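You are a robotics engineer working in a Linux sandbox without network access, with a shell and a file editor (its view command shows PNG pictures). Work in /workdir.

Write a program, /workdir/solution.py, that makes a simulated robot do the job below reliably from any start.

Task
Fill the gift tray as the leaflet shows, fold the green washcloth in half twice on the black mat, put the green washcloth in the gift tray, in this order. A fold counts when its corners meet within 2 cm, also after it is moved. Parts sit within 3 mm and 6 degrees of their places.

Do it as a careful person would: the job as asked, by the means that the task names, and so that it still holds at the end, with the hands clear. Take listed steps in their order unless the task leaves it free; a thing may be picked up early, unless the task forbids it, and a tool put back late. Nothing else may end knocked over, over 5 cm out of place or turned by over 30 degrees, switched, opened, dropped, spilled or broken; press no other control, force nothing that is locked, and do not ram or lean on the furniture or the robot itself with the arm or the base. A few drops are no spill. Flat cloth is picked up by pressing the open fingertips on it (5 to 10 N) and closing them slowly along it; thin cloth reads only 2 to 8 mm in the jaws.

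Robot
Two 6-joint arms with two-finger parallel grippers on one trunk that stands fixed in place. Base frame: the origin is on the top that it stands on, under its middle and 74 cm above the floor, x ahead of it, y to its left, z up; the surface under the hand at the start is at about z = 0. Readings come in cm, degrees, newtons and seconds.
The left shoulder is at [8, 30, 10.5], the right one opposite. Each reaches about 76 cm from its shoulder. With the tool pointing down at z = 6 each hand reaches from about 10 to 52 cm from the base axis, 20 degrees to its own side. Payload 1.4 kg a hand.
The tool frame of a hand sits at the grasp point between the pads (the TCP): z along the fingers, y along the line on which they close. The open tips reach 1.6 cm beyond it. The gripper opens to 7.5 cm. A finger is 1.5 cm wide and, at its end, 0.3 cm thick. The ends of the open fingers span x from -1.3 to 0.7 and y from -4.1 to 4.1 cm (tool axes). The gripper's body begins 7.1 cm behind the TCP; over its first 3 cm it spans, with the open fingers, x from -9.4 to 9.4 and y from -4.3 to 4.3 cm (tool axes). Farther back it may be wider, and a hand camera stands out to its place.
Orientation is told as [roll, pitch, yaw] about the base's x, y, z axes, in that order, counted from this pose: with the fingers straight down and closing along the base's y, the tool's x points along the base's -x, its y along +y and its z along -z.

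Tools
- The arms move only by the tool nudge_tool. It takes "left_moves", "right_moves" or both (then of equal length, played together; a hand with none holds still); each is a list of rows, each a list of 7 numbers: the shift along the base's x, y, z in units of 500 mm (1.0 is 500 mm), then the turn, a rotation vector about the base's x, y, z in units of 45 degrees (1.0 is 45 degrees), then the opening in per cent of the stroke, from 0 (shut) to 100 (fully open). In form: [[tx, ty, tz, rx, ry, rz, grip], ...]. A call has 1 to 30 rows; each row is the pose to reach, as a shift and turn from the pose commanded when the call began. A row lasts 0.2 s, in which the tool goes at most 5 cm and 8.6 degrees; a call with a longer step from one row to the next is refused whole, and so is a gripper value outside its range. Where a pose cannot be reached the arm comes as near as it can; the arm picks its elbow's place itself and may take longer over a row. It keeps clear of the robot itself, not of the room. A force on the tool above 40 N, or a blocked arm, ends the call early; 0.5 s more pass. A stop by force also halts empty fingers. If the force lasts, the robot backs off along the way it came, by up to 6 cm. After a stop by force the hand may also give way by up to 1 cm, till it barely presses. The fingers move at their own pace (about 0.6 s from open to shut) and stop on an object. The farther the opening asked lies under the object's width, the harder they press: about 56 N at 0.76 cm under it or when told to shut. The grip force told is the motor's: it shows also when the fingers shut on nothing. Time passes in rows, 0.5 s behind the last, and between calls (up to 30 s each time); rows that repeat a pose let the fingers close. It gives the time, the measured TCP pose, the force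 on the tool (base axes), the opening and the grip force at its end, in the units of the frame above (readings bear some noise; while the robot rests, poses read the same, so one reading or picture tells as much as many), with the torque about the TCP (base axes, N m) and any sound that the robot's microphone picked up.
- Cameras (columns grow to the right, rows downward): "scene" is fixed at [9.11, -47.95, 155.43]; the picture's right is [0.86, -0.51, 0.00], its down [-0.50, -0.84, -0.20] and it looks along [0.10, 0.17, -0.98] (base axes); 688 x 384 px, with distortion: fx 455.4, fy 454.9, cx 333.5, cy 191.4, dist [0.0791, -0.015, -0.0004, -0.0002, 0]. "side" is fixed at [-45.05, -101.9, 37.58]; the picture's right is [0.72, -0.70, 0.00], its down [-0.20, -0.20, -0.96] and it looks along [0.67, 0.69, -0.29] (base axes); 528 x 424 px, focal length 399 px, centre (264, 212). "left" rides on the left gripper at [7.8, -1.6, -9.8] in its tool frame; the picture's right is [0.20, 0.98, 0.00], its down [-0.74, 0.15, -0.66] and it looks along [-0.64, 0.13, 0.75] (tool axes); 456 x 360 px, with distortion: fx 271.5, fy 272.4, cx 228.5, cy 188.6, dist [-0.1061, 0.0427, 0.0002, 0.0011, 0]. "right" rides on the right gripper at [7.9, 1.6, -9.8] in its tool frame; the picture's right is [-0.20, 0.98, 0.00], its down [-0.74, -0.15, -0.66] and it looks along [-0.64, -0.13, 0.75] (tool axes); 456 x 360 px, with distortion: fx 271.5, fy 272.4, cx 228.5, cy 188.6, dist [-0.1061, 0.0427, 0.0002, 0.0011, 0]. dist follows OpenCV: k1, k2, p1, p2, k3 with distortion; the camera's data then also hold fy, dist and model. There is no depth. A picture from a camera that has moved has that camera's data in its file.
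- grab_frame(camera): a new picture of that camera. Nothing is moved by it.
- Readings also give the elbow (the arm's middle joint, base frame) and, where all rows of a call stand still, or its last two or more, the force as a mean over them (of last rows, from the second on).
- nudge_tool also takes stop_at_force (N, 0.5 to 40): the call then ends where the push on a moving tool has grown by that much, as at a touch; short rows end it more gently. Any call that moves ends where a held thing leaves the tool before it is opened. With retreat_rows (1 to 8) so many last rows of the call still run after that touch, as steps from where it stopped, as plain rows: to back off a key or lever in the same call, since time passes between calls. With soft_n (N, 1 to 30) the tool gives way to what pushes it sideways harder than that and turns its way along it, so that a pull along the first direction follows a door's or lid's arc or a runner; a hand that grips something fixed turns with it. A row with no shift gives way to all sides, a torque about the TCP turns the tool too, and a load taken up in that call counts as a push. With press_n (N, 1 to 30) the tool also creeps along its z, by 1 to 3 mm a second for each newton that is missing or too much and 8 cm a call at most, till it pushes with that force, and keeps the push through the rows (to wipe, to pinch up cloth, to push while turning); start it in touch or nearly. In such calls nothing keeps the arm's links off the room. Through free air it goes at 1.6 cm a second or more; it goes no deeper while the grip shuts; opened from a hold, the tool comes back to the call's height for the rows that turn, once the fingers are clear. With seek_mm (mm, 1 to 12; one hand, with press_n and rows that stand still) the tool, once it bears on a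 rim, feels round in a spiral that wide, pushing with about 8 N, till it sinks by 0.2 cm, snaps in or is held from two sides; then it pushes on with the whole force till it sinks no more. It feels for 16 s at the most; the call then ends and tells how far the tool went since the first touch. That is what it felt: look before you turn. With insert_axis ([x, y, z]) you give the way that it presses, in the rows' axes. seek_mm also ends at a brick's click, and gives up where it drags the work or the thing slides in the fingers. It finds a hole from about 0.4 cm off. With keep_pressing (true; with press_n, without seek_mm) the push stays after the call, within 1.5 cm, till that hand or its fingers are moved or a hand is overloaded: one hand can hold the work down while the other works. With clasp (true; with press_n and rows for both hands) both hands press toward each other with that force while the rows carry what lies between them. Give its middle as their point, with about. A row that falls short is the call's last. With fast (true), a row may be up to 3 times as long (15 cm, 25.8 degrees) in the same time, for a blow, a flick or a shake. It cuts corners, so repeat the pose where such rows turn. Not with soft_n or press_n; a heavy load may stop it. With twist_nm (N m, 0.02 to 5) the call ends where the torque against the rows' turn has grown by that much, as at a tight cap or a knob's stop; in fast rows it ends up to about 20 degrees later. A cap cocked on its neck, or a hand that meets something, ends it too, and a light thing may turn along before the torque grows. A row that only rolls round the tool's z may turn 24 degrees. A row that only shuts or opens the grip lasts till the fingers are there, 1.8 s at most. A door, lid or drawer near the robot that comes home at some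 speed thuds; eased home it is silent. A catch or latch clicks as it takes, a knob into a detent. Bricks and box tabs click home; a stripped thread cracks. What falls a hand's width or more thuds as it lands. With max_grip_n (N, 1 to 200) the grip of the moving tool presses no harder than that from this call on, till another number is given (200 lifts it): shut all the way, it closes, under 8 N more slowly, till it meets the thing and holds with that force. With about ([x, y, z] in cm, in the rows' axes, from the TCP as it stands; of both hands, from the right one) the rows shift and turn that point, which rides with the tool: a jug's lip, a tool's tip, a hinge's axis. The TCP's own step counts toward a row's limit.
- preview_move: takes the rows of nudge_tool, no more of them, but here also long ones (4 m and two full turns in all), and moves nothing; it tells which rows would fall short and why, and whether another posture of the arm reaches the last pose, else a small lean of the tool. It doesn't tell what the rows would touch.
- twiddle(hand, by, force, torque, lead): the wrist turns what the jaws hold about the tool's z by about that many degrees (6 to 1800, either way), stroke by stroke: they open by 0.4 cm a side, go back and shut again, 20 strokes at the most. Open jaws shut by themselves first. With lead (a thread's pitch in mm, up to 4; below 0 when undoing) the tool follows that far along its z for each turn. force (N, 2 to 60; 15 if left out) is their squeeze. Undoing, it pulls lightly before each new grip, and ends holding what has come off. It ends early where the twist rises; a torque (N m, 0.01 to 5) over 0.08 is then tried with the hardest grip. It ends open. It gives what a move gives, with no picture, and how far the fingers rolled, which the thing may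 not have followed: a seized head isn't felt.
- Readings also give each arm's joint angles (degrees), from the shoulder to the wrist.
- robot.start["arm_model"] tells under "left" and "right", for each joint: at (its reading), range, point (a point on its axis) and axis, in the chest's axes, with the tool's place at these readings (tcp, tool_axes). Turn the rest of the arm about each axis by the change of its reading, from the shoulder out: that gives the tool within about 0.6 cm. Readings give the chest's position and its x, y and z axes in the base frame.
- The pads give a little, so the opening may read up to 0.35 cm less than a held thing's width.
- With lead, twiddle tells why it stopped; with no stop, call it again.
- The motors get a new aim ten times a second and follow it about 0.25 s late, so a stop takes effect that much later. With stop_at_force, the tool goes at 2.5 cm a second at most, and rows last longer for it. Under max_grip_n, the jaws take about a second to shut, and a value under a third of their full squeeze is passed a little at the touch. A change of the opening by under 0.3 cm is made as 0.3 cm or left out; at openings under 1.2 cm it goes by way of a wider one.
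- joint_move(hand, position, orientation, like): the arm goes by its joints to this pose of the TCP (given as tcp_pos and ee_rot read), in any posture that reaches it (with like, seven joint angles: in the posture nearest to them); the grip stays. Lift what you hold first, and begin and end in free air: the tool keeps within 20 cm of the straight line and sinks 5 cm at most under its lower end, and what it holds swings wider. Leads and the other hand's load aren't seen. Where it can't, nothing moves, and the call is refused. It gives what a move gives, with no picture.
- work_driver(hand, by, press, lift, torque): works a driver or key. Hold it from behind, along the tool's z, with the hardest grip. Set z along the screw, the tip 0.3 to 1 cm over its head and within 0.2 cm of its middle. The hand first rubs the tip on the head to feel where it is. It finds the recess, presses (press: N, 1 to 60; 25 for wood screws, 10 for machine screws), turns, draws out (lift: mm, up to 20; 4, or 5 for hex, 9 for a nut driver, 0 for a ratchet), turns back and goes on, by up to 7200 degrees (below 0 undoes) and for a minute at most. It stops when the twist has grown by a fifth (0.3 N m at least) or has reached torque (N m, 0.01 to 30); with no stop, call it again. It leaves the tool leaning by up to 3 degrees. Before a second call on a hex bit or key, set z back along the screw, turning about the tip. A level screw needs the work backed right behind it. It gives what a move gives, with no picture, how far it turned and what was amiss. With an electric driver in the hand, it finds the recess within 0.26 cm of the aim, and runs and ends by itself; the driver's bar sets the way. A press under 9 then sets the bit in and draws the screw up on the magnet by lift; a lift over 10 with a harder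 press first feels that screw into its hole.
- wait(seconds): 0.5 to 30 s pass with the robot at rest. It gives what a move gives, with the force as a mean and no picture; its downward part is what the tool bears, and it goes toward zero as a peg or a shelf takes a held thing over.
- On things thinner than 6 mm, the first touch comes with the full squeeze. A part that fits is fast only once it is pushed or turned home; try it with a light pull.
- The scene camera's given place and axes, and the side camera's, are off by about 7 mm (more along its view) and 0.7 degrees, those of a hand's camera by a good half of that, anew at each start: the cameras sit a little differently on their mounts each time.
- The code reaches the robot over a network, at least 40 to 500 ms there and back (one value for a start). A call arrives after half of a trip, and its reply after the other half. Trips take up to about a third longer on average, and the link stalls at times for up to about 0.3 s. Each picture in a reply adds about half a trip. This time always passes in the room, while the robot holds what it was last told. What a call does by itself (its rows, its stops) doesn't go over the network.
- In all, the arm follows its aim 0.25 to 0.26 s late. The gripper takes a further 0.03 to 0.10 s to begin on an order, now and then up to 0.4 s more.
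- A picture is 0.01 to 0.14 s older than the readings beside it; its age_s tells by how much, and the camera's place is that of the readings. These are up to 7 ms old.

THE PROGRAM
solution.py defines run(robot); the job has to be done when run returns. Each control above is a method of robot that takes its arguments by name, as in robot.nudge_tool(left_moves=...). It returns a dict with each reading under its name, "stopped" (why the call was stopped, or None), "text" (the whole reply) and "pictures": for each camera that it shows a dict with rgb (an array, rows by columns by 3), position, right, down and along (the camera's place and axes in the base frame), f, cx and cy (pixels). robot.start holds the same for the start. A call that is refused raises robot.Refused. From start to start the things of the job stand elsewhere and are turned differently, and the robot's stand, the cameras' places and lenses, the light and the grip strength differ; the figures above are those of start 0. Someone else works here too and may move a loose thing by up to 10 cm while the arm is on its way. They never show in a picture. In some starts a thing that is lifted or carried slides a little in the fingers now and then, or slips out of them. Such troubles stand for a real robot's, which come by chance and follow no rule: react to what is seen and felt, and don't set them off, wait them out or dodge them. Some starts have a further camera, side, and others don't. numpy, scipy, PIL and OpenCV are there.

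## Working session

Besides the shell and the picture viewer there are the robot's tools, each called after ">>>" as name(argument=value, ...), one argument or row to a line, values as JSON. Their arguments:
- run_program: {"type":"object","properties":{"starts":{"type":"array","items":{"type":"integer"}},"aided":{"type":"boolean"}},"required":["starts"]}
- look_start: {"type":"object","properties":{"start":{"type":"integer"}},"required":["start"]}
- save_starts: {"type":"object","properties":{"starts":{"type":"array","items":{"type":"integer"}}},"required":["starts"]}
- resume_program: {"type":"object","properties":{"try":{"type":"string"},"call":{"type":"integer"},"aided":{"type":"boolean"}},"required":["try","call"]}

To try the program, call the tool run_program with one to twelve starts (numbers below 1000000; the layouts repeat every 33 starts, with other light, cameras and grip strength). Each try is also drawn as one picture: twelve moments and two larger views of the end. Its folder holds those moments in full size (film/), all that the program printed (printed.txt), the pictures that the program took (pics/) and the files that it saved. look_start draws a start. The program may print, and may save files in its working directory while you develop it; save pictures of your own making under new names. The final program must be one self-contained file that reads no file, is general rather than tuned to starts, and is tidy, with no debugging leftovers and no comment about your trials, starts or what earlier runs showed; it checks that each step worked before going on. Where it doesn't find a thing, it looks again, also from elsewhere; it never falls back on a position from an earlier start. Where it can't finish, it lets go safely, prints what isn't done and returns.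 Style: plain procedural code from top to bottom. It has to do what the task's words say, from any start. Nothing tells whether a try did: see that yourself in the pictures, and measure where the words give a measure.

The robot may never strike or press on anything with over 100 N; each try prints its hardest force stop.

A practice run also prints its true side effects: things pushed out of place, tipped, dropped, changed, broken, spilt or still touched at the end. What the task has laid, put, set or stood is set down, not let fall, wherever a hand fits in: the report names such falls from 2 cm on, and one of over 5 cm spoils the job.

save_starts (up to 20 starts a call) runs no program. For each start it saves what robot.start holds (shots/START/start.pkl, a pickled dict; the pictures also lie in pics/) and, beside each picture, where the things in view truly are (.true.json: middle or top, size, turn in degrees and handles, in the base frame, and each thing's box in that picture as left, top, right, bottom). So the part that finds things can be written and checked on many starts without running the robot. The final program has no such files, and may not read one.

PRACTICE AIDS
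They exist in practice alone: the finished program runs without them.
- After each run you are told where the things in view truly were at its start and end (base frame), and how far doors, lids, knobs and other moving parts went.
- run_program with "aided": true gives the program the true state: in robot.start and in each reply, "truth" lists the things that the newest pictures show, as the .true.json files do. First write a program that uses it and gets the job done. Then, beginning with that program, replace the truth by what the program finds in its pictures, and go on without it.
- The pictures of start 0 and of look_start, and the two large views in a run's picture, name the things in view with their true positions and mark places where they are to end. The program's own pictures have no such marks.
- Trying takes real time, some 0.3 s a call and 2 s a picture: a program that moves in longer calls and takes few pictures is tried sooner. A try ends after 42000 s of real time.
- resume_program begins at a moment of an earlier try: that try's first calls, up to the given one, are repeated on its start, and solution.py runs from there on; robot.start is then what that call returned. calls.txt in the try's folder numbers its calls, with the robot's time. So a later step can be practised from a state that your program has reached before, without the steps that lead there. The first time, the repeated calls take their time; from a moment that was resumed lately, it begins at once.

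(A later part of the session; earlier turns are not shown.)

```bash
cd /workdir; cat src/w_run.py src/x11.py src/xlib.py src/dev.py; cat sm.py sm4.py sm5.py sm6.py; cat ed.py; cat lint.py
```

```text
# ---------------------------------------------------------------- the job

def clear_hands():
    """Sets down whatever a hand still holds, and takes both hands back to where they began."""
    for hand in SIDE:
        if state.opening[hand] == 0:
            if finger_gap(hand) > 0.12:
                press_down([hand], 5, 30)
            grip([hand], [min(finger_gap(hand) + 1.5, OPEN)] * 2)
            follow({hand: eased(hand, [backed_off(hand_pose(hand), 7)])}, step=2)
    for hand in sorted(SIDE, key=at_rest):
        travel({hand: state.home[hand]}, OPEN)


def run(robot):
    start_up(robot)
    to_do = ['fill the gift tray', 'fold the washcloth', 'fold it again', 'put it in the tray']
    try:
        find_tray_and_mat()
        fill_tray()
        to_do.pop(0)
        corners = first_fold(see_cloth(on_mat(CORNER_SIGNS * CLOTH_SIZE / 2 + UP * MAT_SIZE[2]), 1))
        to_do.pop(0)
        corners = second_fold(corners)
        to_do.pop(0)
        put_in_tray(corners)
        print('Done: the tray is filled and the folded washcloth lies in it.')
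    except (GiveUp, robot.Refused) as reason:
        print(f'Not done: {", ".join(to_do)} ({reason}).')
    try:
        clear_hands()
    except (GiveUp, robot.Refused) as reason:
        print(f'Not done: clear the hands ({reason}).')
def cloth_only(robot):
    start_up(robot)
    find_tray_and_mat(); study_tray()
    state.parts[:] = []
    for kind in ('glass',) + CANDLES:
        for t in true('votive glass' if kind == 'glass' else kind + ' votive candle'):
            state.parts.append(SimpleNamespace(kind=kind, foot=np.r_[t['centre'][:2], 0], axis=UP, loose=True, blur=0))
    put_in_tray(second_fold(first_fold(see_cloth(on_mat(CORNER_SIGNS * CLOTH_SIZE / 2 + UP * MAT_SIZE[2]), 1))))
MAIN = cloth_only
def dev_setup(robot):
    start_up(robot)
    for h in SIDE: register_fingers(make_view(h, robot.start['pictures'][h]))
    global DY
    DY = dy = 30 if START % 33 in (13, 19, 24) else 0
    state.estimate[SLOT['tray']] = [28.8, -32 + dy, 0]; state.estimate[SLOT['mat']] = [29.8, 1.5 + dy, 0]
    u = unit(np.array([17, 0, 26.5])); state.leaflet = make_pose(np.array([55.7, -25 + dy, 13.3]), np.column_stack([np.cross([0, 1, 0], u), [0, 1, 0], u]))
    for t in true('votive glass') + sum([true(c + ' votive candle') for c in ('blue', 'purple', 'cream', 'pink')], []):
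        state.parts.append(SimpleNamespace(foot=np.r_[t['centre'][:2], 0], radius=t['size'][0] / 2, height=t['size'][2], wick=0))
    return dy
def mine(P): return apply(flat_pose(known('mat')) @ np.linalg.inv(flat_pose([29.8, 1.5 + DY, 0])), P)
def dev_calibrate():
    for k, (l, r) in enumerate([(((22, 17, 13), -30, 5), ((24, -16, 13), 30, 5)), (((38, 19, 12), -70, 10), ((36, -18, 13), 70, 15)), (((40, 15, 11), 0, 15), ((38, -12, 12), 10, 20))]):
        if DY: l, r = [(((26, 45, 13), 20, 5), ((22, 5, 13), 60, 10)), (((38, 45, 12), -40, 10), ((34, 0, 13), 70, 20)), (((38, 24, 11), 20, 15), ((24, 16, 12), 70, 25))][k]
        travel({'left': tool_pose(*l), 'right': tool_pose(*r)}, OPEN)
        for h in SIDE: register(look(h), sweep=45 if k == 0 else 0)
def cloth(tag, cams=('scene',)):
    TAG[0] = tag
    for c in cams: look(c)
    t = true('green washcloth')[0]; c = np.array(t['own_corners']); TAG[0] = ''
    d = np.linalg.norm(c[:, None] - c, axis=2)
    log('CLOTH', tag, c.tolist(), 'top', t['top_z'], 'open', t.get('lies_open'), 'f1 %.1f %.1f all %.1f' % (d[0, 3], d[1, 2], d.max()), 'outline', np.array(t['corners'])[:, :2].tolist())
    return mine(c)
# ======================= development wrapper (not part of the final program)
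import os, pickle, builtins, traceback, time as _time
np.set_printoptions(precision=2, suppress=True, linewidth=220)
_out = open('out.txt', 'w')
def cloth_truth():
    t = true('green washcloth')
    if not t: return ''
    c = np.array(t[0]['own_corners']); d = np.linalg.norm(c[:, None, :2] - c[:, :2], axis=2)
    return 'TRUE %s f1 %.1f %.1f all %.1f' % (c.tolist(), d[0, 3], d[1, 2], d.max())
def log(*a): builtins.print(*a, file=_out, flush=True)
def print(*a, **k): log('PRINT', *a); builtins.print(*a, **k)
START = int(os.getcwd().split('start')[-1].split('_')[0]) if 'start' in os.getcwd() else 0
LOG = []; TRUTH = {}; TAG = ['']
def true(name): return TRUTH.get(name, [])
def snapshot(): return {k: pickle.loads(pickle.dumps(v)) for k, v in vars(state).items() if k not in ('robot', 'greys', 'reading', 'views')}
class Spy:
    def __init__(s, robot):
        s.robot = robot; s.start = robot.start; s.n = 0; s.last = s.lean(robot.start); s.see(robot.start)
        LOG.append(dict(kind='start', start={k: v for k, v in robot.start.items()}))
    def lean(s, r): return {k: v for k, v in r.items() if k not in ('pictures', 'truth', 'text', 'arm_model')}
    def see(s, r):
        if r.get('truth'):
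            for n in {t['name'] for t in r['truth']}: TRUTH[n] = [t for t in r['truth'] if t['name'] == n]
    def __getattr__(s, name):
        if name == 'Refused': return s.robot.Refused
        def call(**k):
            t = _time.time(); r = getattr(s.robot, name)(**k); s.n += 1; s.see(r)
            if name == 'grab_frame':
                import inspect
                who = '<'.join(f.function for f in inspect.stack(0)[1:5] if f.function not in ('look', 'call'))
                LOG.append(dict(kind='pic', n=s.n, cam=k['camera'], tag=TAG[0], who=who, pic=r['pictures'][k['camera']], truth=r.get('truth'), r=s.last, state=snapshot()))
                log(f"#{s.n} pic {k['camera']} {who}")
            elif name != 'preview_move':
                s.last = s.lean(r); hs = [h for h in SIDE if h + '_moves' in k] or list(SIDE)
                extra = r["text"].split("chest axes")[-1].split("]]", 1)[-1].replace("\n", " ").strip()[:260]
                n = len(k.get(hs[0] + '_moves', []))
                LOG.append(dict(kind='move', n=s.n, args=k, r=s.last, extra=extra))
                log(f"#{s.n} t={r['time_s']} {n}r {_time.time()-t:.0f}s", {a: b for a, b in k.items() if 'moves' not in a} or '', *[f"| {h[0]} {r[h+'_tcp_pos']} {r[h+'_ee_rot']} F{r[h+'_force']} g{r[h+'_finger_gap']}" for h in hs], r['stopped'] or '', extra)
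            return r
        return call
def run(robot):
    try: MAIN(Spy(robot))
    except Exception: log(traceback.format_exc()); builtins.print('EXC', traceback.format_exc()[-300:])
    finally: pickle.dump(LOG, open('log.pkl', 'wb'))
def TRUE_MAT(): return np.array([29.8, 1.5 + 30 * (START % 33 in (13, 19, 24)), 0])
def dev_look(hand): look(hand); return ''
# sm.py RUN [c|p]: summary of cloth / parts
import sys,re,glob,numpy as np
np.set_printoptions(precision=1,suppress=True,linewidth=200)
f=lambda a:' '.join('%.1f'%x for x in np.ravel(a))
for d in sorted(glob.glob('runs/%s_*'%sys.argv[1]),key=lambda d:int(d.split('start')[1].split('_')[0])):
    o=[]; nb=0
    for l in open(d+'/out.txt'):
        if 'c' in sys.argv[2]:
            if l.startswith('VARIANT'): o.append(l[8:].strip())
            if l.startswith('pinched'): o.append('g'+'/'.join(re.findall(r'\]\), ([\d.]+)\)',l)))
            if l.startswith('SEEN') and l[5] in'24' and 'TRUE' in l:
                c=np.array(eval(l.split('TRUE')[1].split('f1')[0]))
                if l[5]=='2': o.append('F1(%s|%s)'%(f((c[3]-c[0])[:2]),f((c[2]-c[1])[:2])))
                else: o.append('[%s|%s|%s]=%s'%(*[f((c[k]-c[1])[:2]) for k in(0,2,3)],l.split('all')[1].strip()))
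            if l.startswith('WIPE'): o.append('\n      '+l.strip())
        if 'p' in sys.argv[2]:
            if l.startswith('took'): o.append(l.split()[1][:2]+('' if 'True' in l else '-'))
            if l.startswith('bring'): nb+=1
            if l.startswith('lowered'): o.append('%d:%s'%(nb,l.split()[-1])); nb=0
            if l.startswith('sought'): o.append('S'+l.split()[-1])
        if l.startswith('PRINT') or 'Error' in l: o.append(l.strip())
        if 'force on the tool passed' in l or 'blocked' in l: o.append('STOP'+l.split()[0])
    print(d.split('start')[1],*o)
# sm4.py RUNS: one line per transfer
import sys,re,glob,numpy as np
f=lambda a:' '.join('%4.1f'%x for x in np.ravel(a))
nums=lambda l:[float(x) for x in re.findall(r'-?\d+\.?\d*',l)]
for r in sys.argv[1:]:
  for d in sorted(glob.glob('runs/%s_*'%r),key=lambda d:int(d.split('start')[1].split('_')[0])):
    seen=[];p=None;o=None;t=None;var='';n=0
    for l in open(d+'/out.txt'):
        if l.startswith('VARIANT'): var=l[8:].strip()
        if l.startswith('SEEN 4') and 'TRUE' in l: seen.append(np.array(eval(l.split('TRUE')[1].split('f1')[0])))
        if seen and l.startswith('pinched'): p=nums(l); n+=1
        if seen and l.startswith('touch'): t=nums(l)
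        if seen and l.startswith('hover'): o=l.split('open')[1].split()[0]; h=l.split()[1][0]; sure=l.split()[5][0]
    if len(seen)<2: continue
    a,b=[(c[[2,3,0]]-c[1])[:,:2] for c in (seen[0],seen[-1])]
    sp=lambda c:np.linalg.norm(c[:,None,:2]-c[:,:2],axis=2).max()
    print(r,'%4s'%d.split('start')[1],h,sure,o,'t',f(t),'p',f(p[:3]),'g%.2f'%p[3],'| before',f(a),'| change',f(b-a),'| %.1f %.1f'%(sp(seen[0]),sp(seen[-1])),var, '' if n==1 else 'n=%d'%n)
# sm5.py RUNS: one line per second fold
import sys,re,glob,numpy as np
f=lambda a:' '.join('%4.1f'%x for x in np.ravel(a))
nums=lambda l:[float(x) for x in re.findall(r'-?\d+\.?\d*',l)]
for r in sys.argv[1:]:
  for d in sorted(glob.glob('runs/%s_*'%r),key=lambda d:int(d.split('start')[1].split('_')[0])):
    two=None;four=None;n=0;gaps=[]
    for l in open(d+'/out.txt'):
        if l.startswith('SEEN 2') and 'TRUE' in l: two=np.array(eval(l.split('TRUE')[1].split('f1')[0]))
        if l.startswith('SEEN 4') and 'TRUE' in l: four=np.array(eval(l.split('TRUE')[1].split('f1')[0])); seen=nums(l.split('TRUE')[0])[1:]; break
        if two is None: continue
        if l.startswith('pinched'): p=nums(l); n+=1; gaps=[]
        if l.startswith('#') and '| l' in l and n: gaps.append(float(re.search(r' g([\d.]+)',l.split('| l')[1]).group(1)))
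        if l.startswith('target'): t=l.split(None,2)[2].strip()
        if l.startswith('landed'): g=nums(l)[3]; mid=gaps[0]
    if four is None: continue
    print(r,'%4s'%d.split('start')[1],'F1',f((two[3]-two[0])[:2]),'p',f(p[:3]),'g %.2f %.2f %.2f'%(p[3],mid,g),'| c1',f((four[1]-two[1])[:2]),'|',' | '.join(f((four[k]-four[1])[:2]) for k in(2,3,0)),'| sides',f(seen[8:]),t,'' if n==1 else 'n=%d'%n)
# sm6.py RUNS: one line per first fold
import sys,re,glob,numpy as np
f=lambda a:' '.join('%4.1f'%x for x in np.ravel(a))
nums=lambda l:[float(x) for x in re.findall(r'-?\d+\.?\d*',l)]
T=lambda l:np.array(eval(l.split('TRUE')[1].split('f1')[0]))
def pos(l,h):
    m=re.search(r'\| %s \[([^\]]*)\]'%h,l); return None if m is None else np.array(nums(m.group(1)))
for r in sys.argv[1:]:
  for d in sorted(glob.glob('runs/%s_*'%r),key=lambda d:int(d.split('start')[1].split('_')[0])):
    P={};down=None;two=None;landed=None;move=None
    for l in open(d+'/out.txt'):
        if l.startswith('SEEN 2') and 'TRUE' in l: two=T(l); break
        if l.startswith('pinched'): p=nums(l)
        if l.startswith('#') and ' pic ' not in l:
            if landed is not None and move is None: move={h:pos(l,h)-P[h] for h in 'lr'}
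            for h in 'lr':
                if pos(l,h) is not None: P[h]=pos(l,h)
        if l.startswith('landed'): landed=nums(l)
        if l.startswith('down'): down=T(l)
    if two is None: continue
    o=[]
    for h,i,a,b in(('l',0,3,0),('r',4,2,1)):
        o.append('g %.2f %.2f off %s spring %s down %s -> %s'%(p[i+3],landed[i+3],f(landed[i:i+1]),f(move[h][:2]),'' if down is None else f(down[a]-down[b]),f(two[a]-two[b])))
    print(r,'%4s'%d.split('start')[1],' || '.join(o))
def edit(path, pairs):
    s=open(path).read()
    for a,b in pairs:
        assert s.count(a)==1,(path,s.count(a),a)
        s=s.replace(a,b)
    open(path,'w').write(s)
import ast,re
s=open('/workdir/solution.py').read(); t=ast.parse(s)
names=[]
for n in t.body:
    if isinstance(n,(ast.FunctionDef,ast.ClassDef)): names.append(n.name)
    elif isinstance(n,ast.Assign):
        names+= [x.id for tg in n.targets for x in ast.walk(tg) if isinstance(x,ast.Name)]
    elif isinstance(n,(ast.Import,ast.ImportFrom)): names+=[a.asname or a.name for a in n.names]
print('unused',[n for n in names if len(re.findall(r'\b%s\b'%n,s))<2])
import builtins
for f in t.body:
    if isinstance(f,ast.FunctionDef):
        st={x.id for x in ast.walk(f) if isinstance(x,ast.Name) and isinstance(x.ctx,ast.Store)}|{a.arg for x in ast.walk(f) if isinstance(x,ast.arguments) for a in x.args+[x.vararg,x.kwarg] if a}|{x.name for x in ast.walk(f) if isinstance(x,(ast.FunctionDef,ast.ExceptHandler)) and x is not f and x.name}
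        ld={x.id for x in ast.walk(f) if isinstance(x,ast.Name) and isinstance(x.ctx,ast.Load)}
        if st-ld-{'_'}: print('local unused',f.name,st-ld-{'_'})
        if st&set(names): print('shadow',f.name,st&set(names))
        und=ld-st-set(names)-set(dir(builtins))
        if und: print('undefined',f.name,und)
print('long',[i+1 for i,l in enumerate(s.split('\n')) if len(l)>100], 'trail',[i+1 for i,l in enumerate(s.split('\n')) if l!=l.rstrip()])
L=s.split('\n')
print('spacing',[i+1 for i,l in enumerate(L) if l.startswith('# ---') and (L[i-1] or L[i-2])])
```

```bash
cd /workdir; cat src/c_motion.py; diff src_bak_ctx11/f_parts.py src/f_parts.py; diff src_bak_ctx11/b_fit.py src/b_fit.py
```

```text
# ---------------------------------------------------------------- keeping clear

def hand_balls(hand, opening):
    """The hand as balls (x, y, z, radius) in the tool's frame."""
    balls = []
    for z, back, thick in ((1.6, -0.6, 0.3), (0.4, -1.5, 0.5), (-0.8, -2.4, 0.7), (-2, -3.3, 1.0),
                           (-3.4, -5.2, 1.5), (-4.8, -9.4, 2.1), (-7, -9.4, 2.2)):
        for x in np.linspace(back, 0.8, int(2.5 - back / 1.5)):
            balls += [[x, side * (opening / 2 + y), z, 0] for side in (1, -1) for y in (0, thick)]
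    balls += [[x, y, -7.6, 1.3] for x in (-8, -4.4, -1) for y in (-4, 0, 4)]
    balls += [[-4.4, 0, z, 3.3] for z in (-10, -13, -16.5)]
    camera = state.mount[hand][:3, 3]
    balls += [[*point, 0.7] for point in np.linspace([-1, 0, -11], camera, 4, endpoint=False)]
    return np.array(balls + [[*camera, 1.9]])


def to_post(points, foot, radius, height, axis=UP):
    along = (points - foot) @ axis
    out = norm(points - foot - along[..., None] * axis) - radius
    above = abs(along - height / 2) - height / 2
    return np.hypot(out.clip(0), above.clip(0)) + np.minimum(np.maximum(out, above), 0)


def to_box(points, pose, size):
    beyond = abs((points - pose[:3, 3]) @ pose[:3, :3]) - np.asarray(size) / 2
    return norm(np.maximum(beyond, 0)) + np.minimum(beyond.max(-1), 0)


def to_rod(points, first, last, radius):
    along = (last - first)[..., None, :]
    offset = points - first[..., None, :]
    share = np.clip((offset * along).sum(-1) / (along ** 2).sum(-1), 0, 1)
    return norm(offset - share[..., None] * along) - radius


def to_things(points, skip=()):
    """The distance from these points to the nearest thing around, other than those skipped."""
    away = [to_post(points, np.zeros(3), MAST_RADIUS, 150)]
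    away += [to_post(points, part.foot, SIZES[part.kind][0],
                     SIZES[part.kind][1] + WICK * (part.kind in CANDLES), part.axis)
             for part in state.parts if not any(part is other for other in skip)]
    boxes = {name: to_box(points, *box) for name, box in obstacles().items()}
    boxes['tray'] = np.maximum(boxes['tray'], -to_box(points, *bay_box()))
    return np.min(away + [distances for name, distances in boxes.items() if name not in skip], 0)


def clearance(hand, poses, opening, skip=(), load=None):
    """The least distance from the arm, and from what it holds, to the things around."""
    joints = joints_of(hand, poses)
    shoulder, elbow, wrist, centre = arm_points(hand, joints)
    balls = hand_balls(hand, opening)
    if load is not None:
        balls = np.vstack([balls, load])
    pitch = joints[..., 1:4].sum(-1) + ELBOW_OFFSET
    motor = centre + 6.5 * tilted(arm_plane(joints[..., 0])[0], pitch - np.pi / 2)
    arm = np.stack([motor, wrist, (2 * wrist + elbow) / 3, (wrist + 2 * elbow) / 3], -2)
    own = apply(poses, balls[:, :3])
    around = to_things(np.concatenate([own, arm], -2), skip) - np.r_[balls[:, 3], [4.2] * 4]
    itself = np.minimum(to_rod(own, shoulder, elbow, 4.0),
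                        to_post(own, state.base[hand] * FLAT, 5.0, 13))
    return np.minimum(around.min(-1), (itself - balls[:, 3]).min(-1))


def bay_box():
    """The free room over the floor of the tray's bay."""
    return flat_pose(known('tray')) @ translation(BAY_CENTRE), BAY_SIZE


def obstacles():
    boxes = {'tray': (shifted(flat_pose(known('tray')), UP * TRAY_SIZE[2] / 2), TRAY_SIZE)}
    for hand, base in state.base.items():
        boxes[hand + ' foot'] = translation(base * FLAT), FOOT_SIZE
    if state.leaflet is not None:
        for name, size in (('leaflet', LEAFLET_SIZE), ('prop', PROP_SIZE)):
            boxes[name] = state.leaflet @ translation(size * [0.5, 0, -0.5] + 0.5 * UP), size
    return boxes


# ---------------------------------------------------------------- moving

def between(first, last, count):
    """Evenly spaced poses after the first, up to the last."""
    shares = np.arange(1, count + 1)[:, None] / count
    turns = Rotation.from_rotvec(shares * turn_between(first, last), degrees=True).as_matrix()
    return make_pose(first[:3, 3] + shares * (last[:3, 3] - first[:3, 3]), turns @ first[:3, :3])


def eased(hand, poses):
    """The poses, tipped outward or inward by as little as brings them within reach."""
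    poses = np.array(poses)
    leans = np.radians(sorted(np.arange(-30, 70), key=abs))
    for k in np.flatnonzero(~reachable(hand, poses)):
        sideways = arm_plane(joints_of(hand, poses[k])[0])[1]
        turns = Rotation.from_rotvec(-leans[:, None] * sideways).as_matrix()
        options = make_pose(poses[k, :3, 3], turns @ poses[k, :3, :3])
        poses[k] = options[reachable(hand, options).argmax()]
    return poses


def follow(paths, step=3.5):
    """Moves the hands together through their lists of poses; returns why it stopped, if so."""
    reads = {hand: np.array([read_pose(hand), *pose_from(hand, read_joints(hand, np.array(path)))])
             for hand, path in paths.items()}
    sizes = np.max([np.maximum(norm(np.diff(read[:, :3, 3], axis=0)) / step,
                               norm(turn_between(read[:-1], read[1:])) / 7.5)
                    for read in reads.values()], 0)
    counts = np.maximum(np.ceil(sizes), 1).astype(int)
    dense = {hand: np.concatenate([read[:1], *map(between, read, read[1:], counts)])
             for hand, read in reads.items()}
    for first in range(0, counts.sum(), 30):
        rows = {hand: rows_for(poses[first], poses[first + 1:first + 31], state.opening[hand])
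                for hand, poses in dense.items()}
        if nudge(rows):
            break
    return state.reading['stopped']


def rows_for(origin, poses, openings):
    grips = np.clip(np.broadcast_to(openings, len(poses)) / OPEN * 100, 0, 100)
    shifts = poses[:, :3, 3] - origin[:3, 3]
    return np.column_stack([shifts / 50, turn_between(origin, poses) / 45, grips])


def still_rows(openings):
    return rows_for(np.eye(4), translation(np.zeros((len(openings), 3))), openings)


def nudge(rows, **options):
    moves = {hand + '_moves': np.round(table, 5).tolist() for hand, table in rows.items()}
    state.reading = state.robot.nudge_tool(**moves, **options)
    return state.reading['stopped']


def grip(hands, openings, **options):
    """Works the fingers through these openings while the hands stand still."""
    state.opening.update({hand: openings[-1] for hand in hands})
    return nudge({hand: still_rows(openings) for hand in hands}, **options)


def press_down(hands, force, rows, **options):
    """Lets the hands sink till they bear with this force, for the time of so many rows."""
    return nudge({hand: still_rows([state.opening[hand]] * rows) for hand in hands},
                 press_n=force, insert_axis=DOWN, **options)


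def settle(goals, within):
    """Makes up for the joints' sag and friction till the hands are this near to their goals."""
    for _ in range(3):
        off = {hand: [goal] for hand, goal in goals.items()
               if norm(hand_pose(hand)[:3, 3] - goal[:3, 3]) > within
               or norm(turn_between(hand_pose(hand), goal)) > 1}
        if not off:
            break
        follow(off)


def aim(view, pose):
    """The goal that brings the hand to a pose that was measured in its latest picture."""
    return hand_pose(view.camera) @ np.linalg.inv(tool_in(view)) @ pose


def swing_path(hand, first, last, height):
    """Up to this height, round the arm's base with the arm drawn in, and down to the last pose."""
    raised = eased(hand, [shifted(end, UP * max(height - end[2, 3], 0)) for end in (first, last)])
    joints = joints_of(hand, raised)
    offsets = raised[:, :3, 3] - state.base[hand]
    polar = np.column_stack([np.hypot(offsets[:, 0], offsets[:, 1]),
                             np.arctan2(offsets[:, 1], offsets[:, 0]), raised[:, 2, 3]])
    radius, angle, level = np.linspace(*polar, 61).T
    radius = radius.min() + (radius - radius.min()) ** 3 / max(np.ptp(radius), 0.01) ** 2
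    places = state.base[hand] * FLAT + radius[:, None] * arm_plane(angle)[0] + level[:, None] * UP
    across = make_pose(places, pose_from(hand, np.linspace(*joints, 61))[:, :3, :3])
    legs = [np.concatenate([[first], between(first, raised[0], 15)]), across,
            np.concatenate([raised[1:], between(raised[1], last, 15)])]
    return [eased(hand, leg) for leg in legs]


def thinned(leg):
    """As few of a fine path's poses as make rows of a brisk length."""
    lengths = np.maximum(norm(np.diff(leg[:, :3, 3], axis=0)) / 3.0,
                         norm(turn_between(leg[:-1], leg[1:])) / 6.3)
    gone = np.r_[0, np.cumsum(lengths)]
    marks = np.linspace(0, gone[-1], int(np.ceil(gone[-1] - 0.02)) + 1)[1:]
    return list(leg[abs(gone - marks[:, None]).argmin(1)])


def plan_travel(hand, goal, lowest, load):
    """A way to the goal at the lowest height that keeps clear of everything."""
    here, opening = hand_pose(hand), state.opening[hand]
    ends = clearance(hand, np.array([here, goal]), opening, load=load)
    needs = min(ends[0] - 0.3, 1.0), min(ends.min() + 1.0, 1.8), min(ends[1] - 0.3, 1.0)
    best_room, best = -np.inf, None
    for height in np.arange(max(min(here[2, 3], goal[2, 3], 25), lowest), 26, 1.5):
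        legs = swing_path(hand, here, goal, height)
        room = min(clearance(hand, leg, opening, load=load).min() - need
                   for leg, need in zip(legs, needs))
        if room > best_room + 0.05:
            best_room, best = room, legs
        if room >= 0:
            break
    up, across, down = (thinned(leg) for leg in best)
    return up + up[-1:] + across + (across[-1:] if down else []) + down + [goal]


def travel(goals, opening=None, load=None):
    """Takes one or both hands through free air to their goals, or till the load slips out."""
    if opening is not None:
        state.opening.update({hand: opening for hand in goals})
    for lowest in (0, 18):
        paths = {hand: plan_travel(hand, goal, lowest, load) for hand, goal in goals.items()}
        length = max(len(path) for path in paths.values())
        stopped = follow({hand: path + path[-1:] * (length - len(path))
                          for hand, path in paths.items()})
        if not stopped or load is not None and 'held' in stopped:
            return
    raise GiveUp("something is in the arm's way")


def heading(hand, point):
    """Yaw in degrees of the way from the arm's base to the point."""
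    return yaw_of(point - state.base[hand])


224c224
<         state.doubt[SLOT['tray'], SLOT['tray']] += np.square([0.15, 0.15, 0.007])
---
>         doubt_tray(0.15)
243a244,248
> def doubt_tray(distance):
>     """Allows for the tray having been pushed by about this much."""
>     state.doubt[SLOT['tray'], SLOT['tray']] += np.square([distance, distance, distance / 20])
> 
> 
```

```bash
cd /workdir; python3 sm6.py 026 027; echo; python3 sm5.py 026 027; echo; python3 sm4.py 026 027
```

```text
026  118 g 0.53 0.34 off -0.1 spring  0.1  0.2 down  2.8 -0.9  0.7 ->  0.1 -0.9  1.4 || g 0.56 0.31 off -0.1 spring -0.3  0.0 down  3.2  1.8  1.0 ->  0.3  0.6  1.6
026  178 g 0.35 0.35 off  0.0 spring  0.2  0.1 down  2.6 -1.2  0.6 ->  0.2 -1.0  1.3 || g 0.58 0.32 off -0.0 spring -0.2 -0.2 down  2.9  1.6  1.0 ->  0.1  0.5  1.4
026  201 g 0.55 0.34 off -0.1 spring  0.1  0.1 down  2.7 -1.1  0.7 ->  0.3 -0.7  1.3 || g 0.36 0.35 off -0.1 spring  0.0 -0.1 down  2.6  0.1  0.7 ->  0.6 -0.4  1.1
026  202 g 0.34 0.34 off -0.2 spring  0.1  0.1 down  2.7 -1.0  0.6 ->  0.2 -0.7  1.3 || g 0.37 0.34 off -0.1 spring  0.1 -0.1 down  2.7 -0.1  0.8 ->  0.5 -0.4  1.0
026  205 g 0.49 0.49 off -0.0 spring -0.2  0.0 down  2.7 -0.7  0.6 ->  0.1 -0.7  1.3 || g 0.36 0.36 off -0.1 spring  0.0  0.0 down  2.6  0.0  0.7 ->  0.3 -0.2  0.9
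026  209 g 0.34 0.34 off  0.0 spring  0.2 -0.1 down  2.7 -1.0  0.6 ->  0.2 -0.7  1.2 || g 0.34 0.34 off -0.1 spring -0.0 -0.1 down  2.8  0.2  0.8 ->  0.1 -0.1  1.0
026  211 g 0.35 0.35 off -0.1 spring  0.1 -0.1 down  2.7 -0.9  0.7 ->  0.1 -0.8  1.3 || g 0.66 0.32 off  0.1 spring -0.2 -0.0 down  3.1  1.6  1.1 ->  0.1  0.5  1.5
026  217 g 0.37 0.34 off -0.1 spring  0.1  0.0 down  2.9 -0.9  0.8 ->  0.5 -0.8  1.3 || g 0.58 0.31 off -0.0 spring -0.1  0.0 down  3.1  1.7  0.9 ->  0.6  0.4  1.6
026  222 g 0.62 0.55 off  0.1 spring -0.0  0.2 down  2.9 -1.1  0.7 ->  0.0 -1.0  1.3 || g 0.34 0.31 off -0.1 spring -0.4 -0.1 down  3.0  1.5  1.3 ->  0.5  0.0  1.3
026  244 g 0.57 0.34 off -0.1 spring -0.1  0.1 down  2.8 -0.9  0.7 ->  0.1 -0.8  1.3 || g 0.30 0.30 off  0.1 spring -0.2 -0.1 down  3.1  1.6  1.3 ->  0.2  0.2  1.3
026  250 g 0.50 0.48 off -0.1 spring -0.0  0.0 down  2.6 -0.9  0.7 ->  0.0 -0.9  1.3 || g 0.31 0.31 off -0.2 spring -0.0 -0.1 down  3.1  1.7  1.0 ->  0.4  0.5  1.7
026  255 g 0.55 0.52 off -0.2 spring  0.2  0.0 down  2.7 -0.7  0.6 -> -0.1 -0.7  1.2 || g 0.60 0.32 off  0.0 spring -0.0 -0.4 down  3.0  1.5  1.4 -> -0.2 -0.2  1.1
027  203 g 0.55 0.34 off -0.1 spring  0.1  0.1 down  2.3 -1.3  0.6 ->  0.1 -0.9  1.3 || g 0.36 0.34 off -0.1 spring  0.1 -0.1 down  2.4  0.2  0.8 ->  0.2 -0.4  1.2
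027  205 g 0.46 0.43 off -0.0 spring -0.1  0.1 down  2.3 -1.2  0.7 ->  0.0 -0.9  1.3 || g 0.36 0.36 off -0.2 spring -0.0 -0.2 down  2.3  0.2  0.7 -> -0.1 -0.1  1.3
027  209 g 0.51 0.48 off -0.1 spring -0.0  0.1 down  2.3 -1.4  0.5 ->  0.1 -1.1  1.4 || g 0.51 0.48 off -0.1 spring -0.1 -0.2 down  2.5  0.3  0.8 ->  0.0  0.0  1.1
027  222 g 0.36 0.36 off -0.1 spring -0.0  0.1 down  2.2 -1.4  0.7 -> -0.5 -1.3  1.3 || g 0.34 0.31 off  0.0 spring -0.1 -0.2 down  3.2  1.9  1.4 ->  0.0  0.3  1.2
027  242 g 0.33 0.33 off  0.0 spring  0.1  0.0 down  2.3 -1.3  0.7 -> -0.2 -1.1  1.2 || g 0.36 0.36 off -0.2 spring  0.2  0.0 down  2.3  0.4  0.7 -> -0.1 -0.1  1.0
027  275 g 0.35 0.32 off -0.0 spring  0.1  0.0 down  2.5 -1.4  0.7 ->  0.0 -1.1  1.3 || g 0.51 0.49 off -0.1 spring -0.2 -0.1 down  2.7  0.3  0.8 ->  0.1 -0.1  1.0
027  277 g 0.36 0.36 off -0.1 spring -0.1 -0.1 down  2.2 -1.3  0.6 -> -0.5 -1.3  1.2 || g 0.38 0.38 off -0.2 spring -0.2 -0.2 down  3.3  1.9  1.8 -> -1.5 -0.4  0.7
027  283 g 0.36 0.36 off -0.2 spring  0.1 -0.1 down  2.3 -1.4  0.6 ->  0.5 -1.1  1.4 || g 0.45 0.42 off -0.1 spring  0.0  0.3 down  3.0  1.9  0.9 ->  0.7  0.7  2.0
027  288 g 0.36 0.36 off -0.0 spring  0.1 -0.2 down  2.3 -1.1  0.6 ->  0.2 -0.8  1.3 || g 0.58 0.32 off  0.1 spring -0.1 -0.1 down  3.1  1.7  1.5 -> -0.5  0.2  1.2
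027  308 g 0.33 0.33 off -0.1 spring  0.1  0.0 down  2.3 -1.3  0.8 -> -0.1 -1.1  1.3 || g 0.35 0.35 off -0.1 spring  0.1 -0.0 down  2.6  0.4  0.7 ->  0.1  0.0  1.1
027  321 g 0.63 0.36 off -0.2 spring  0.1 -0.0 down  2.3 -1.3  0.7 -> -0.1 -1.1  1.3 || g 0.61 0.42 off -0.1 spring -0.2 -0.6 down  3.3  2.4  1.6 -> -1.4  0.1  0.0
027  354 g 0.37 0.37 off  0.1 spring -0.0  0.0 down  2.3 -1.1  0.7 -> -0.1 -1.0  1.3 || g 0.33 0.33 off  0.0 spring -0.0 -0.2 down  2.9  1.9  1.4 -> -0.5  0.0  1.2

026  118 F1  0.1 -0.9 p -0.1  0.4  0.5 g 0.67 0.62 0.62 | c1  0.0  0.0 |  0.0  0.5 |  0.4 -0.3 |  0.2  1.1 | sides 14.0 13.2 13.5 13.4 False [1.9 0.2 0. ] 
026  178 F1  0.2 -1.0 p -0.1  0.5  0.6 g 0.78 0.72 0.70 | c1  0.0  0.0 | -0.1  0.4 |  0.2  0.3 |  0.6  0.8 | sides 13.4 13.1 13.4 13.7 False [1.81 0.2  0.  ] 
026  201 F1  0.3 -0.7 p -0.0  0.6  0.4 g 0.77 0.70 0.71 | c1 -0.1  0.0 |  0.5 -0.3 |  0.3 -0.4 |  0.2  0.6 | sides 12.7 13.7 13.3 14.0 False [ 2.14 -0.16  0.  ] 
026  202 F1  0.2 -0.7 p  0.1  0.6  0.4 g 0.78 0.74 0.78 | c1  0.0  0.0 |  0.4 -0.2 |  0.3 -0.4 |  0.4  0.8 | sides 12.9 13.7 13.3 14.1 False [ 2.3 -0.3  0. ] 
026  205 F1  0.1 -0.7 p -0.0  0.5  0.4 g 0.79 0.73 0.73 | c1  0.0  0.0 |  0.1  0.0 |  0.3 -0.6 |  0.2  0.8 | sides 12.9 13.7 13.5 13.9 False [ 1.7 -0.1  0. ] 
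026  209 F1  0.2 -0.7 p -0.0  0.6  0.4 g 0.71 0.71 0.71 | c1  0.0  0.0 |  0.0 -0.1 |  0.1 -0.6 |  0.1  0.7 | sides 13.1 13.5 13.2 13.8 False [ 2.8 -0.   0. ] 
026  211 F1  0.1 -0.8 p -0.1  0.6  0.6 g 0.84 0.73 0.73 | c1  0.0  0.0 | -0.1  0.4 |  0.3  0.0 |  0.6  1.0 | sides 13.7 12.8 13.8 13.6 False [2.3 0.1 0. ] 
026  217 F1  0.5 -0.8 p -0.2  0.6  0.6 g 0.82 0.75 0.75 | c1  0.0  0.0 |  0.2  0.3 |  0.6 -0.2 |  0.4  0.9 | sides 13.6 13.1 13.7 13.6 False [2.17 0.24 0.  ] 
026  222 F1  0.0 -1.0 p  0.0  0.7  0.7 g 0.86 0.73 0.73 | c1  0.0  0.0 |  0.3 -0.1 |  0.4 -0.2 |  0.6  1.0 | sides 13.3 12.2 14.0 14.0 False [ 1.67 -0.36  0.  ] 
026  244 F1  0.1 -0.8 p -0.1  0.5  0.5 g 0.84 0.72 0.72 | c1  0.0  0.0 |  0.1  0.2 |  0.4 -0.1 |  0.9  0.8 | sides 13.6 13.0 13.8 13.6 False [ 2.06 -0.06  0.  ] 
026  250 F1  0.0 -0.9 p  0.0  0.4  0.6 g 0.84 0.81 0.81 | c1  0.0  0.0 |  0.0  0.4 |  0.4 -0.4 |  0.4  0.8 | sides 13.9 13.1 13.5 13.7 False [1.45 0.14 0.  ] 
026  255 F1 -0.1 -0.7 p  0.1  0.7  0.6 g 0.85 0.74 0.74 | c1  0.0  0.0 | -0.3 -0.2 |  0.1 -0.7 |  0.6  0.7 | sides 13.7 13.5 13.9 14.3 False [1.87 0.24 0.  ] 
027  203 F1  0.1 -0.9 p  0.1  0.4  0.5 g 0.81 0.70 0.70 | c1  0.0  0.0 |  0.0 -0.5 |  0.2 -0.5 |  0.6  0.2 | sides 12.8 13.4 13.4 14.0 False [ 2.6 -0.2  0. ] 
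027  205 F1  0.0 -0.9 p  0.1  0.5  0.4 g 0.76 0.73 0.73 | c1  0.0  0.0 | -0.2 -0.2 |  0.1 -0.7 |  0.3  0.5 | sides 12.8 13.6 13.3 13.8 False [1.84 0.04 0.  ] 
027  209 F1  0.1 -1.1 p  0.1  0.4  0.4 g 0.88 0.88 0.85 | c1  0.0  0.0 | -0.1  0.0 |  0.4  0.5 |  0.5  1.8 | sides 13.4 13.6 14.3 13.9 False [ 3.2 -0.9  0. ] 
027  222 F1 -0.5 -1.3 p -0.1  0.7  0.7 g 0.75 0.68 0.60 | c1  0.0  0.0 |  0.0  0.2 | -0.1  1.8 |  0.0  3.6 | sides 14.6 13.4 14.7 13.2 False [ 2.8 -1.2  0. ] 
027  242 F1 -0.2 -1.1 p  0.1  0.4  0.4 g 0.87 0.84 0.78 | c1  0.0  0.0 | -0.2 -0.1 |  0.4  0.7 |  0.6  1.5 | sides 12.9 13.6 14.2 14.0 False [ 2.47 -0.86  0.  ] 
027  275 F1  0.0 -1.1 p  0.0  0.4  0.4 g 0.81 0.78 0.78 | c1 -0.1  0.2 |  0.0 -0.1 |  0.5  0.2 |  0.9  1.2 | sides 13.2 13.5 14.0 13.7 False [ 2.55 -0.66  0.  ] 
027  277 F1 -0.5 -1.3 p -0.1  0.8  0.7 g 0.82 0.72 0.43 | c1  0.0  0.0 | -1.5 -0.1 | -1.1 -0.3 |  0.0  1.9 | sides 13.8 13.7 14.2 14.4 False [ 2.25 -0.46  0.  ] 
027  283 F1  0.5 -1.1 p -0.2  0.4  0.6 g 0.84 0.72 0.72 | c1  0.0  0.0 |  0.2  0.5 |  0.8  0.4 |  0.9  0.8 | sides 13.5 13.0 14.1 13.5 False [1.85 0.24 0.  ] 
027  288 F1  0.2 -0.8 p  0.0  0.7  0.6 g 0.79 0.72 0.72 | c1  0.0  0.2 | -0.7  0.4 | -0.1  0.5 |  0.1  2.1 | sides 13.5 13.7 14.3 13.8 False [ 3. -1.  0.] 
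027  308 F1 -0.1 -1.1 p -0.0  0.4  0.5 g 0.80 0.75 0.72 | c1  0.0  0.0 |  0.0  0.0 |  0.1  1.1 |  0.4  2.1 | sides 13.4 13.5 14.3 13.7 False [ 2.2 -1.   0. ] 
027  321 F1 -0.1 -1.1 p  0.1  0.7  0.7 g 0.57 0.55 0.47 | c1  0.0  0.0 | -1.3  0.3 | -1.3  0.7 | -0.8  2.6 | sides 13.4 13.7 14.6 14.3 False [ 2.2 -1.2  0. ] 
027  354 F1 -0.1 -1.0 p  0.0  0.5  0.6 g 0.81 0.74 0.70 | c1  0.0  0.1 | -0.6  0.0 |  0.0  0.8 |  0.5  1.9 | sides 13.5 13.7 14.9 14.1 False [ 2.57 -1.16  0.  ] 

026  118 l T 6.50 t -0.1  0.1  0.4 p  0.2 -0.3  1.2 g1.15 | before  0.0  0.5  0.4 -0.3  0.2  1.1 | change -0.3 -0.3  0.2 -0.3 -0.3 -0.5 | 1.4 1.4  
026  178 l T 6.50 t -0.1  0.1  0.3 p  0.5 -0.3  1.2 g1.07 | before -0.1  0.4  0.2  0.3  0.6  0.8 | change -0.2 -1.0  0.3 -1.0 -0.9 -0.8 | 1.0 1.1  
026  201 r T 6.50 t -0.1  0.1  0.3 p  0.7  0.1  1.2 g1.14 | before  0.5 -0.3  0.3 -0.4  0.2  0.6 | change -0.3 -0.2 -0.1 -0.2 -0.9  0.0 | 1.0 1.5  
026  202 r T 6.50 t -0.1  0.1  0.2 p  0.6  0.0  1.1 g1.08 | before  0.4 -0.2  0.3 -0.4  0.4  0.8 | change -0.3 -0.4  0.1 -0.2 -0.8 -0.4 | 1.2 1.3  
026  205 r T 6.50 t -0.0  0.1  0.3 p  0.5  0.1  1.2 g1.12 | before  0.1  0.0  0.3 -0.6  0.2  0.8 | change  0.0 -0.7  0.5 -0.2 -0.4 -0.0 | 1.4 1.9  
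026  209 r F 5.75 t -0.2  0.2  0.8 p  0.2 -0.5  1.0 g1.29 | before  0.0 -0.1  0.1 -0.6  0.1  0.7 | change  0.3 -1.9  0.6 -2.4 -0.1 -2.4 | 1.3 3.1  
026  211 l T 6.50 t -0.1 -0.1  0.4 p  0.2 -0.5  1.2 g1.08 | before -0.1  0.4  0.3  0.0  0.6  1.0 | change -0.2 -0.5  0.0 -0.3 -0.7 -0.6 | 1.2 0.8  
026  217 l T 6.50 t -0.1  0.0  0.3 p  0.4 -0.5  1.1 g1.16 | before  0.2  0.3  0.6 -0.2  0.4  0.9 | change -0.3 -0.3  0.2 -0.3 -0.5 -0.6 | 1.1 1.2  
026  222 l F 5.65 t -0.1  0.1  0.6 p  0.5 -0.8  1.2 g1.30 | before  0.3 -0.1  0.4 -0.2  0.6  1.0 | change -0.3 -2.4 -0.2 -2.5 -0.8 -2.9 | 1.2 2.7  
026  244 l T 6.50 t  0.2  0.0  0.3 p  0.5 -0.6  1.1 g1.22 | before  0.1  0.2  0.4 -0.1  0.9  0.8 | change -0.4 -0.8 -0.3 -0.5 -1.0 -0.8 | 1.2 0.7  
026  250 l T 6.50 t  0.1  0.1  0.3 p  0.2 -0.3  1.2 g1.15 | before  0.0  0.4  0.4 -0.4  0.4  0.8 | change -0.3 -0.2  0.2 -0.0 -0.8 -0.3 | 1.2 1.3  
026  255 l F 5.65 t -0.0  0.1  0.3 p  0.6 -0.2  1.2 g1.14 | before -0.3 -0.2  0.1 -0.7  0.6  0.7 | change -0.1 -0.6  0.1 -0.4 -0.4 -0.8 | 1.5 1.1  
027  203 r T 6.50 t -0.2  0.2  0.3 p  0.5 -0.1  1.1 g1.12 | before  0.0 -0.5  0.2 -0.5  0.6  0.2 | change -0.1 -0.4  0.0 -0.2 -0.7 -0.3 | 0.9 0.9  
027  205 r T 6.50 t -0.1  0.1  0.3 p  0.4 -0.4  1.1 g1.09 | before -0.2 -0.2  0.1 -0.7  0.3  0.5 | change -0.4 -0.0  0.3 -0.0 -0.6 -0.3 | 1.2 1.1  
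027  209 r F 5.85 t -0.1  0.1  0.3 p -0.1 -0.1  1.2 g1.09 | before -0.1  0.0  0.4  0.5  0.5  1.8 | change -0.5  0.2 -0.2  0.2 -0.8  0.2 | 1.9 2.0  
027  222 l F 5.85 t -0.0 -0.1  0.4 p  0.1 -0.7  1.3 g1.12 | before  0.0  0.2 -0.1  1.8  0.0  3.6 | change -0.5 -0.1 -0.5 -0.2 -0.5 -0.2 | 3.6 3.4  
027  242 r F 5.90 t -0.0 -0.0  0.3 p  0.6  0.1  1.2 g1.08 | before -0.2 -0.1  0.4  0.7  0.6  1.5 | change -0.2 -0.2  0.2 -0.5 -0.5 -0.4 | 1.8 1.5  
027  275 r T 6.05 t -0.2  0.1  0.3 p  0.4  0.1  1.0 g1.08 | before  0.0 -0.1  0.5  0.2  0.9  1.2 | change -0.1 -0.7  0.1 -0.6 -1.0 -0.6 | 1.6 1.4  
027  277 l T 6.40 t  0.1  0.0  0.4 p  0.5 -0.8  1.3 g1.06 | before -1.5 -0.1 -1.1 -0.3  0.0  1.9 | change -0.2 -0.7 -0.5 -0.6 -1.0 -0.8 | 2.5 2.1  
027  283 l F 6.50 t -0.1 -0.0  0.4 p  0.1 -0.8  1.1 g1.11 | before  0.2  0.5  0.8  0.4  0.9  0.8 | change -0.3 -0.2 -0.3 -0.0 -0.7 -0.6 | 1.2 0.6  
027  288 l F 6.15 t  0.2  0.1  0.3 p  0.5 -0.7  1.1 g1.15 | before -0.7  0.4 -0.1  0.5  0.1  2.1 | change -0.2 -0.4 -0.2 -0.4 -0.7 -0.1 | 2.1 2.1  
027  308 r F 5.85 t -0.2  0.1  0.3 p  0.5 -0.0  1.1 g1.10 | before  0.0  0.0  0.1  1.1  0.4  2.1 | change -0.2 -0.7 -0.2 -0.6 -0.9 -0.6 | 2.1 2.2  
027  321 l F 6.05 t -0.1  0.2  0.4 p -0.0 -1.0  1.0 g1.10 | before -1.3  0.3 -1.3  0.7 -0.8  2.6 | change -0.5 -0.2 -0.3 -0.6 -0.7 -0.8 | 2.7 2.3  
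027  354 l F 6.00 t -0.1 -0.1  0.4 p  0.5 -0.8  1.3 g1.11 | before -0.6  0.0  0.0  0.8  0.5  1.9 | change -0.2 -0.3 -0.1 -0.2 -0.5 -0.7 | 2.2 1.7  
```

```bash
cd /workdir; for d in runs/026_* runs/027_*; do echo -n "$d "; grep '^hover' $d/out.txt | tail -1; done; sed -n 1,400p src/b_fit.py | grep -n "def in_sight" -A22; cat cv.py
```

```text
runs/026_start118 hover left lean 6 6 True off -0.05 open 6.50 reg 0.95 108
runs/026_start178 hover left lean 6 6 True off -0.15 open 6.50 reg 1.00 139
runs/026_start201 hover right lean 6 6 True off -0.25 open 6.50 reg 1.00 116
runs/026_start202 hover right lean 6 6 True off -0.15 open 6.50 reg 1.00 129
runs/026_start205 hover right lean 6 6 True off -0.35 open 6.50 reg 0.98 120
runs/026_start209 hover right lean 6 6 False off -0.24 open 5.75 reg 1.00 107
runs/026_start211 hover left lean 6 6 True off 0.12 open 6.50 reg 0.94 116
runs/026_start217 hover left lean 6 6 True off 0.05 open 6.50 reg 0.97 115
runs/026_start222 hover left lean 6 6 False off -0.15 open 5.65 reg 0.96 120
runs/026_start244 hover left lean 6 6 True off 0.11 open 6.50 reg 0.95 115
runs/026_start250 hover left lean 6 6 True off -0.00 open 6.50 reg 0.99 131
runs/026_start255 hover left lean 6 6 False off 0.05 open 5.65 reg 0.81 94
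runs/027_start203 hover right lean 6 6 True off 0.05 open 6.50 reg 0.98 129
runs/027_start205 hover right lean 6 6 True off -0.55 open 6.50 reg 0.98 118
runs/027_start209 hover right lean 6 6 False off 0.05 open 5.85 reg 1.00 109
runs/027_start222 hover left lean 6 6 False off -0.10 open 5.85 reg 0.99 124
runs/027_start242 hover right lean 6 6 False off -0.05 open 5.90 reg 1.00 106
runs/027_start275 hover right lean 6 6 True off 0.05 open 6.05 reg 0.96 114
runs/027_start277 hover left lean 6 6 True off 0.07 open 6.40 reg 0.98 120
runs/027_start283 hover left lean 6 6 False off -0.08 open 6.50 reg 0.97 117
runs/027_start288 hover left lean 6 6 False off -0.25 open 6.15 reg 0.97 110
runs/027_start308 hover right lean 6 6 False off 0.05 open 5.85 reg 1.00 108
runs/027_start321 hover left lean 6 6 False off -0.45 open 6.05 reg 1.00 123
runs/027_start354 hover left lean 6 6 False off -0.35 open 6.00 reg 1.00 125
79:def in_sight(view, pixels):
80-    return sample(view.hidden.astype(np.float32), pixels, 1.0) < 0.01
81-
82-
83-def cover(mask, view, points, margin):
84-    """Marks the outline of a convex body, given in the camera's frame."""
85-    halfway = (points[:, None] + points) / 2
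86-    outline = cv2.convexHull(project(view, halfway.reshape(-1, 3)).round().astype(np.int32))
87-    cv2.fillConvexPoly(mask, outline, 1)
88-    if margin:
89-        cv2.polylines(mask, [outline], True, 1, 2 * margin)
90-
91-
92-def hand_hulls(gap):
93-    """Convex pieces of the fingers and the palm, in the tool's frame."""
94-    tip = [[0.7, 0, 1.4], [-0.6, 0, 1.4], [0.7, 0.3, 1.4], [0.8, 0.7, -1.4], [0.8, 0, -2.2],
95-           [-3.3, 0, -2.2]]
96-    root = [[0.8, 0.7, -1.4], [0.8, 0, -1.4], [-3.3, 0, -2.2], [0.9, 2.2, -4.9], [0.9, 2.0, -6.8],
97-            [0.9, 0, -6.8], [-6, 0, -4.6], [-9.4, 0, -5.6], [-9.4, 2.0, -6.8]]
98-    palm = [[x, y, z] for x in (-9, 0.3) for y in (-5, 5) for z in (-6.8, -9)]
99-    return [(np.array(piece) + [0, gap / 2, 0]) * [1, side, 1]
100-            for piece in (tip, root) for side in (1, -1)] + [np.array(palm)]
101-
# cv.py cams(comma) tagfilter(regex) cols dirs... -> v/a.png
import sys,re
from mont import *; from geo import *
def crop(c,P,half,size=380):
    q=proj(c,P); d=(np.array(P)-c['position'])@c['along']; h=half*c['f']/d
    M=np.array([[size/2/h,0,size/2-q[0]*size/2/h],[0,size/2/h,size/2-q[1]*size/2/h]])
    return cv2.warpAffine(np.ascontiguousarray(c['rgb'][...,::-1]),M,(size,size),flags=cv2.INTER_CUBIC)
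if __name__=='__main__':
  ims=[]; n=int(sys.argv[3]); W=min(456,1900//n)
  for d in sys.argv[4:]:
    for e in pickle.load(open(f'{d}/log.pkl','rb')):
        if e['kind']=='pic' and e['cam'] in sys.argv[1].split(',') and re.search(sys.argv[2],e['tag']+' '+e['who']+' #%d '%e['n']):
            c=e['pic']; s=d.split('start')[1]; y0=31 if int(s.split('_')[0])%33 in(13,19,24) else 1
            im=crop(c,[30,y0-(14 if re.search('tr|END',e['tag']) else 0),3],22,W)[W//10:W-W//9] if e['cam'] in('scene','side') else cv2.resize(c['rgb'][::-1,::-1,::-1],(W,W*360//456),interpolation=cv2.INTER_AREA)
            ims.append(lab(im,s+' '+(e['tag'] or '#%d'%e['n'])))
  montage(ims,n,'v/a.png')
```

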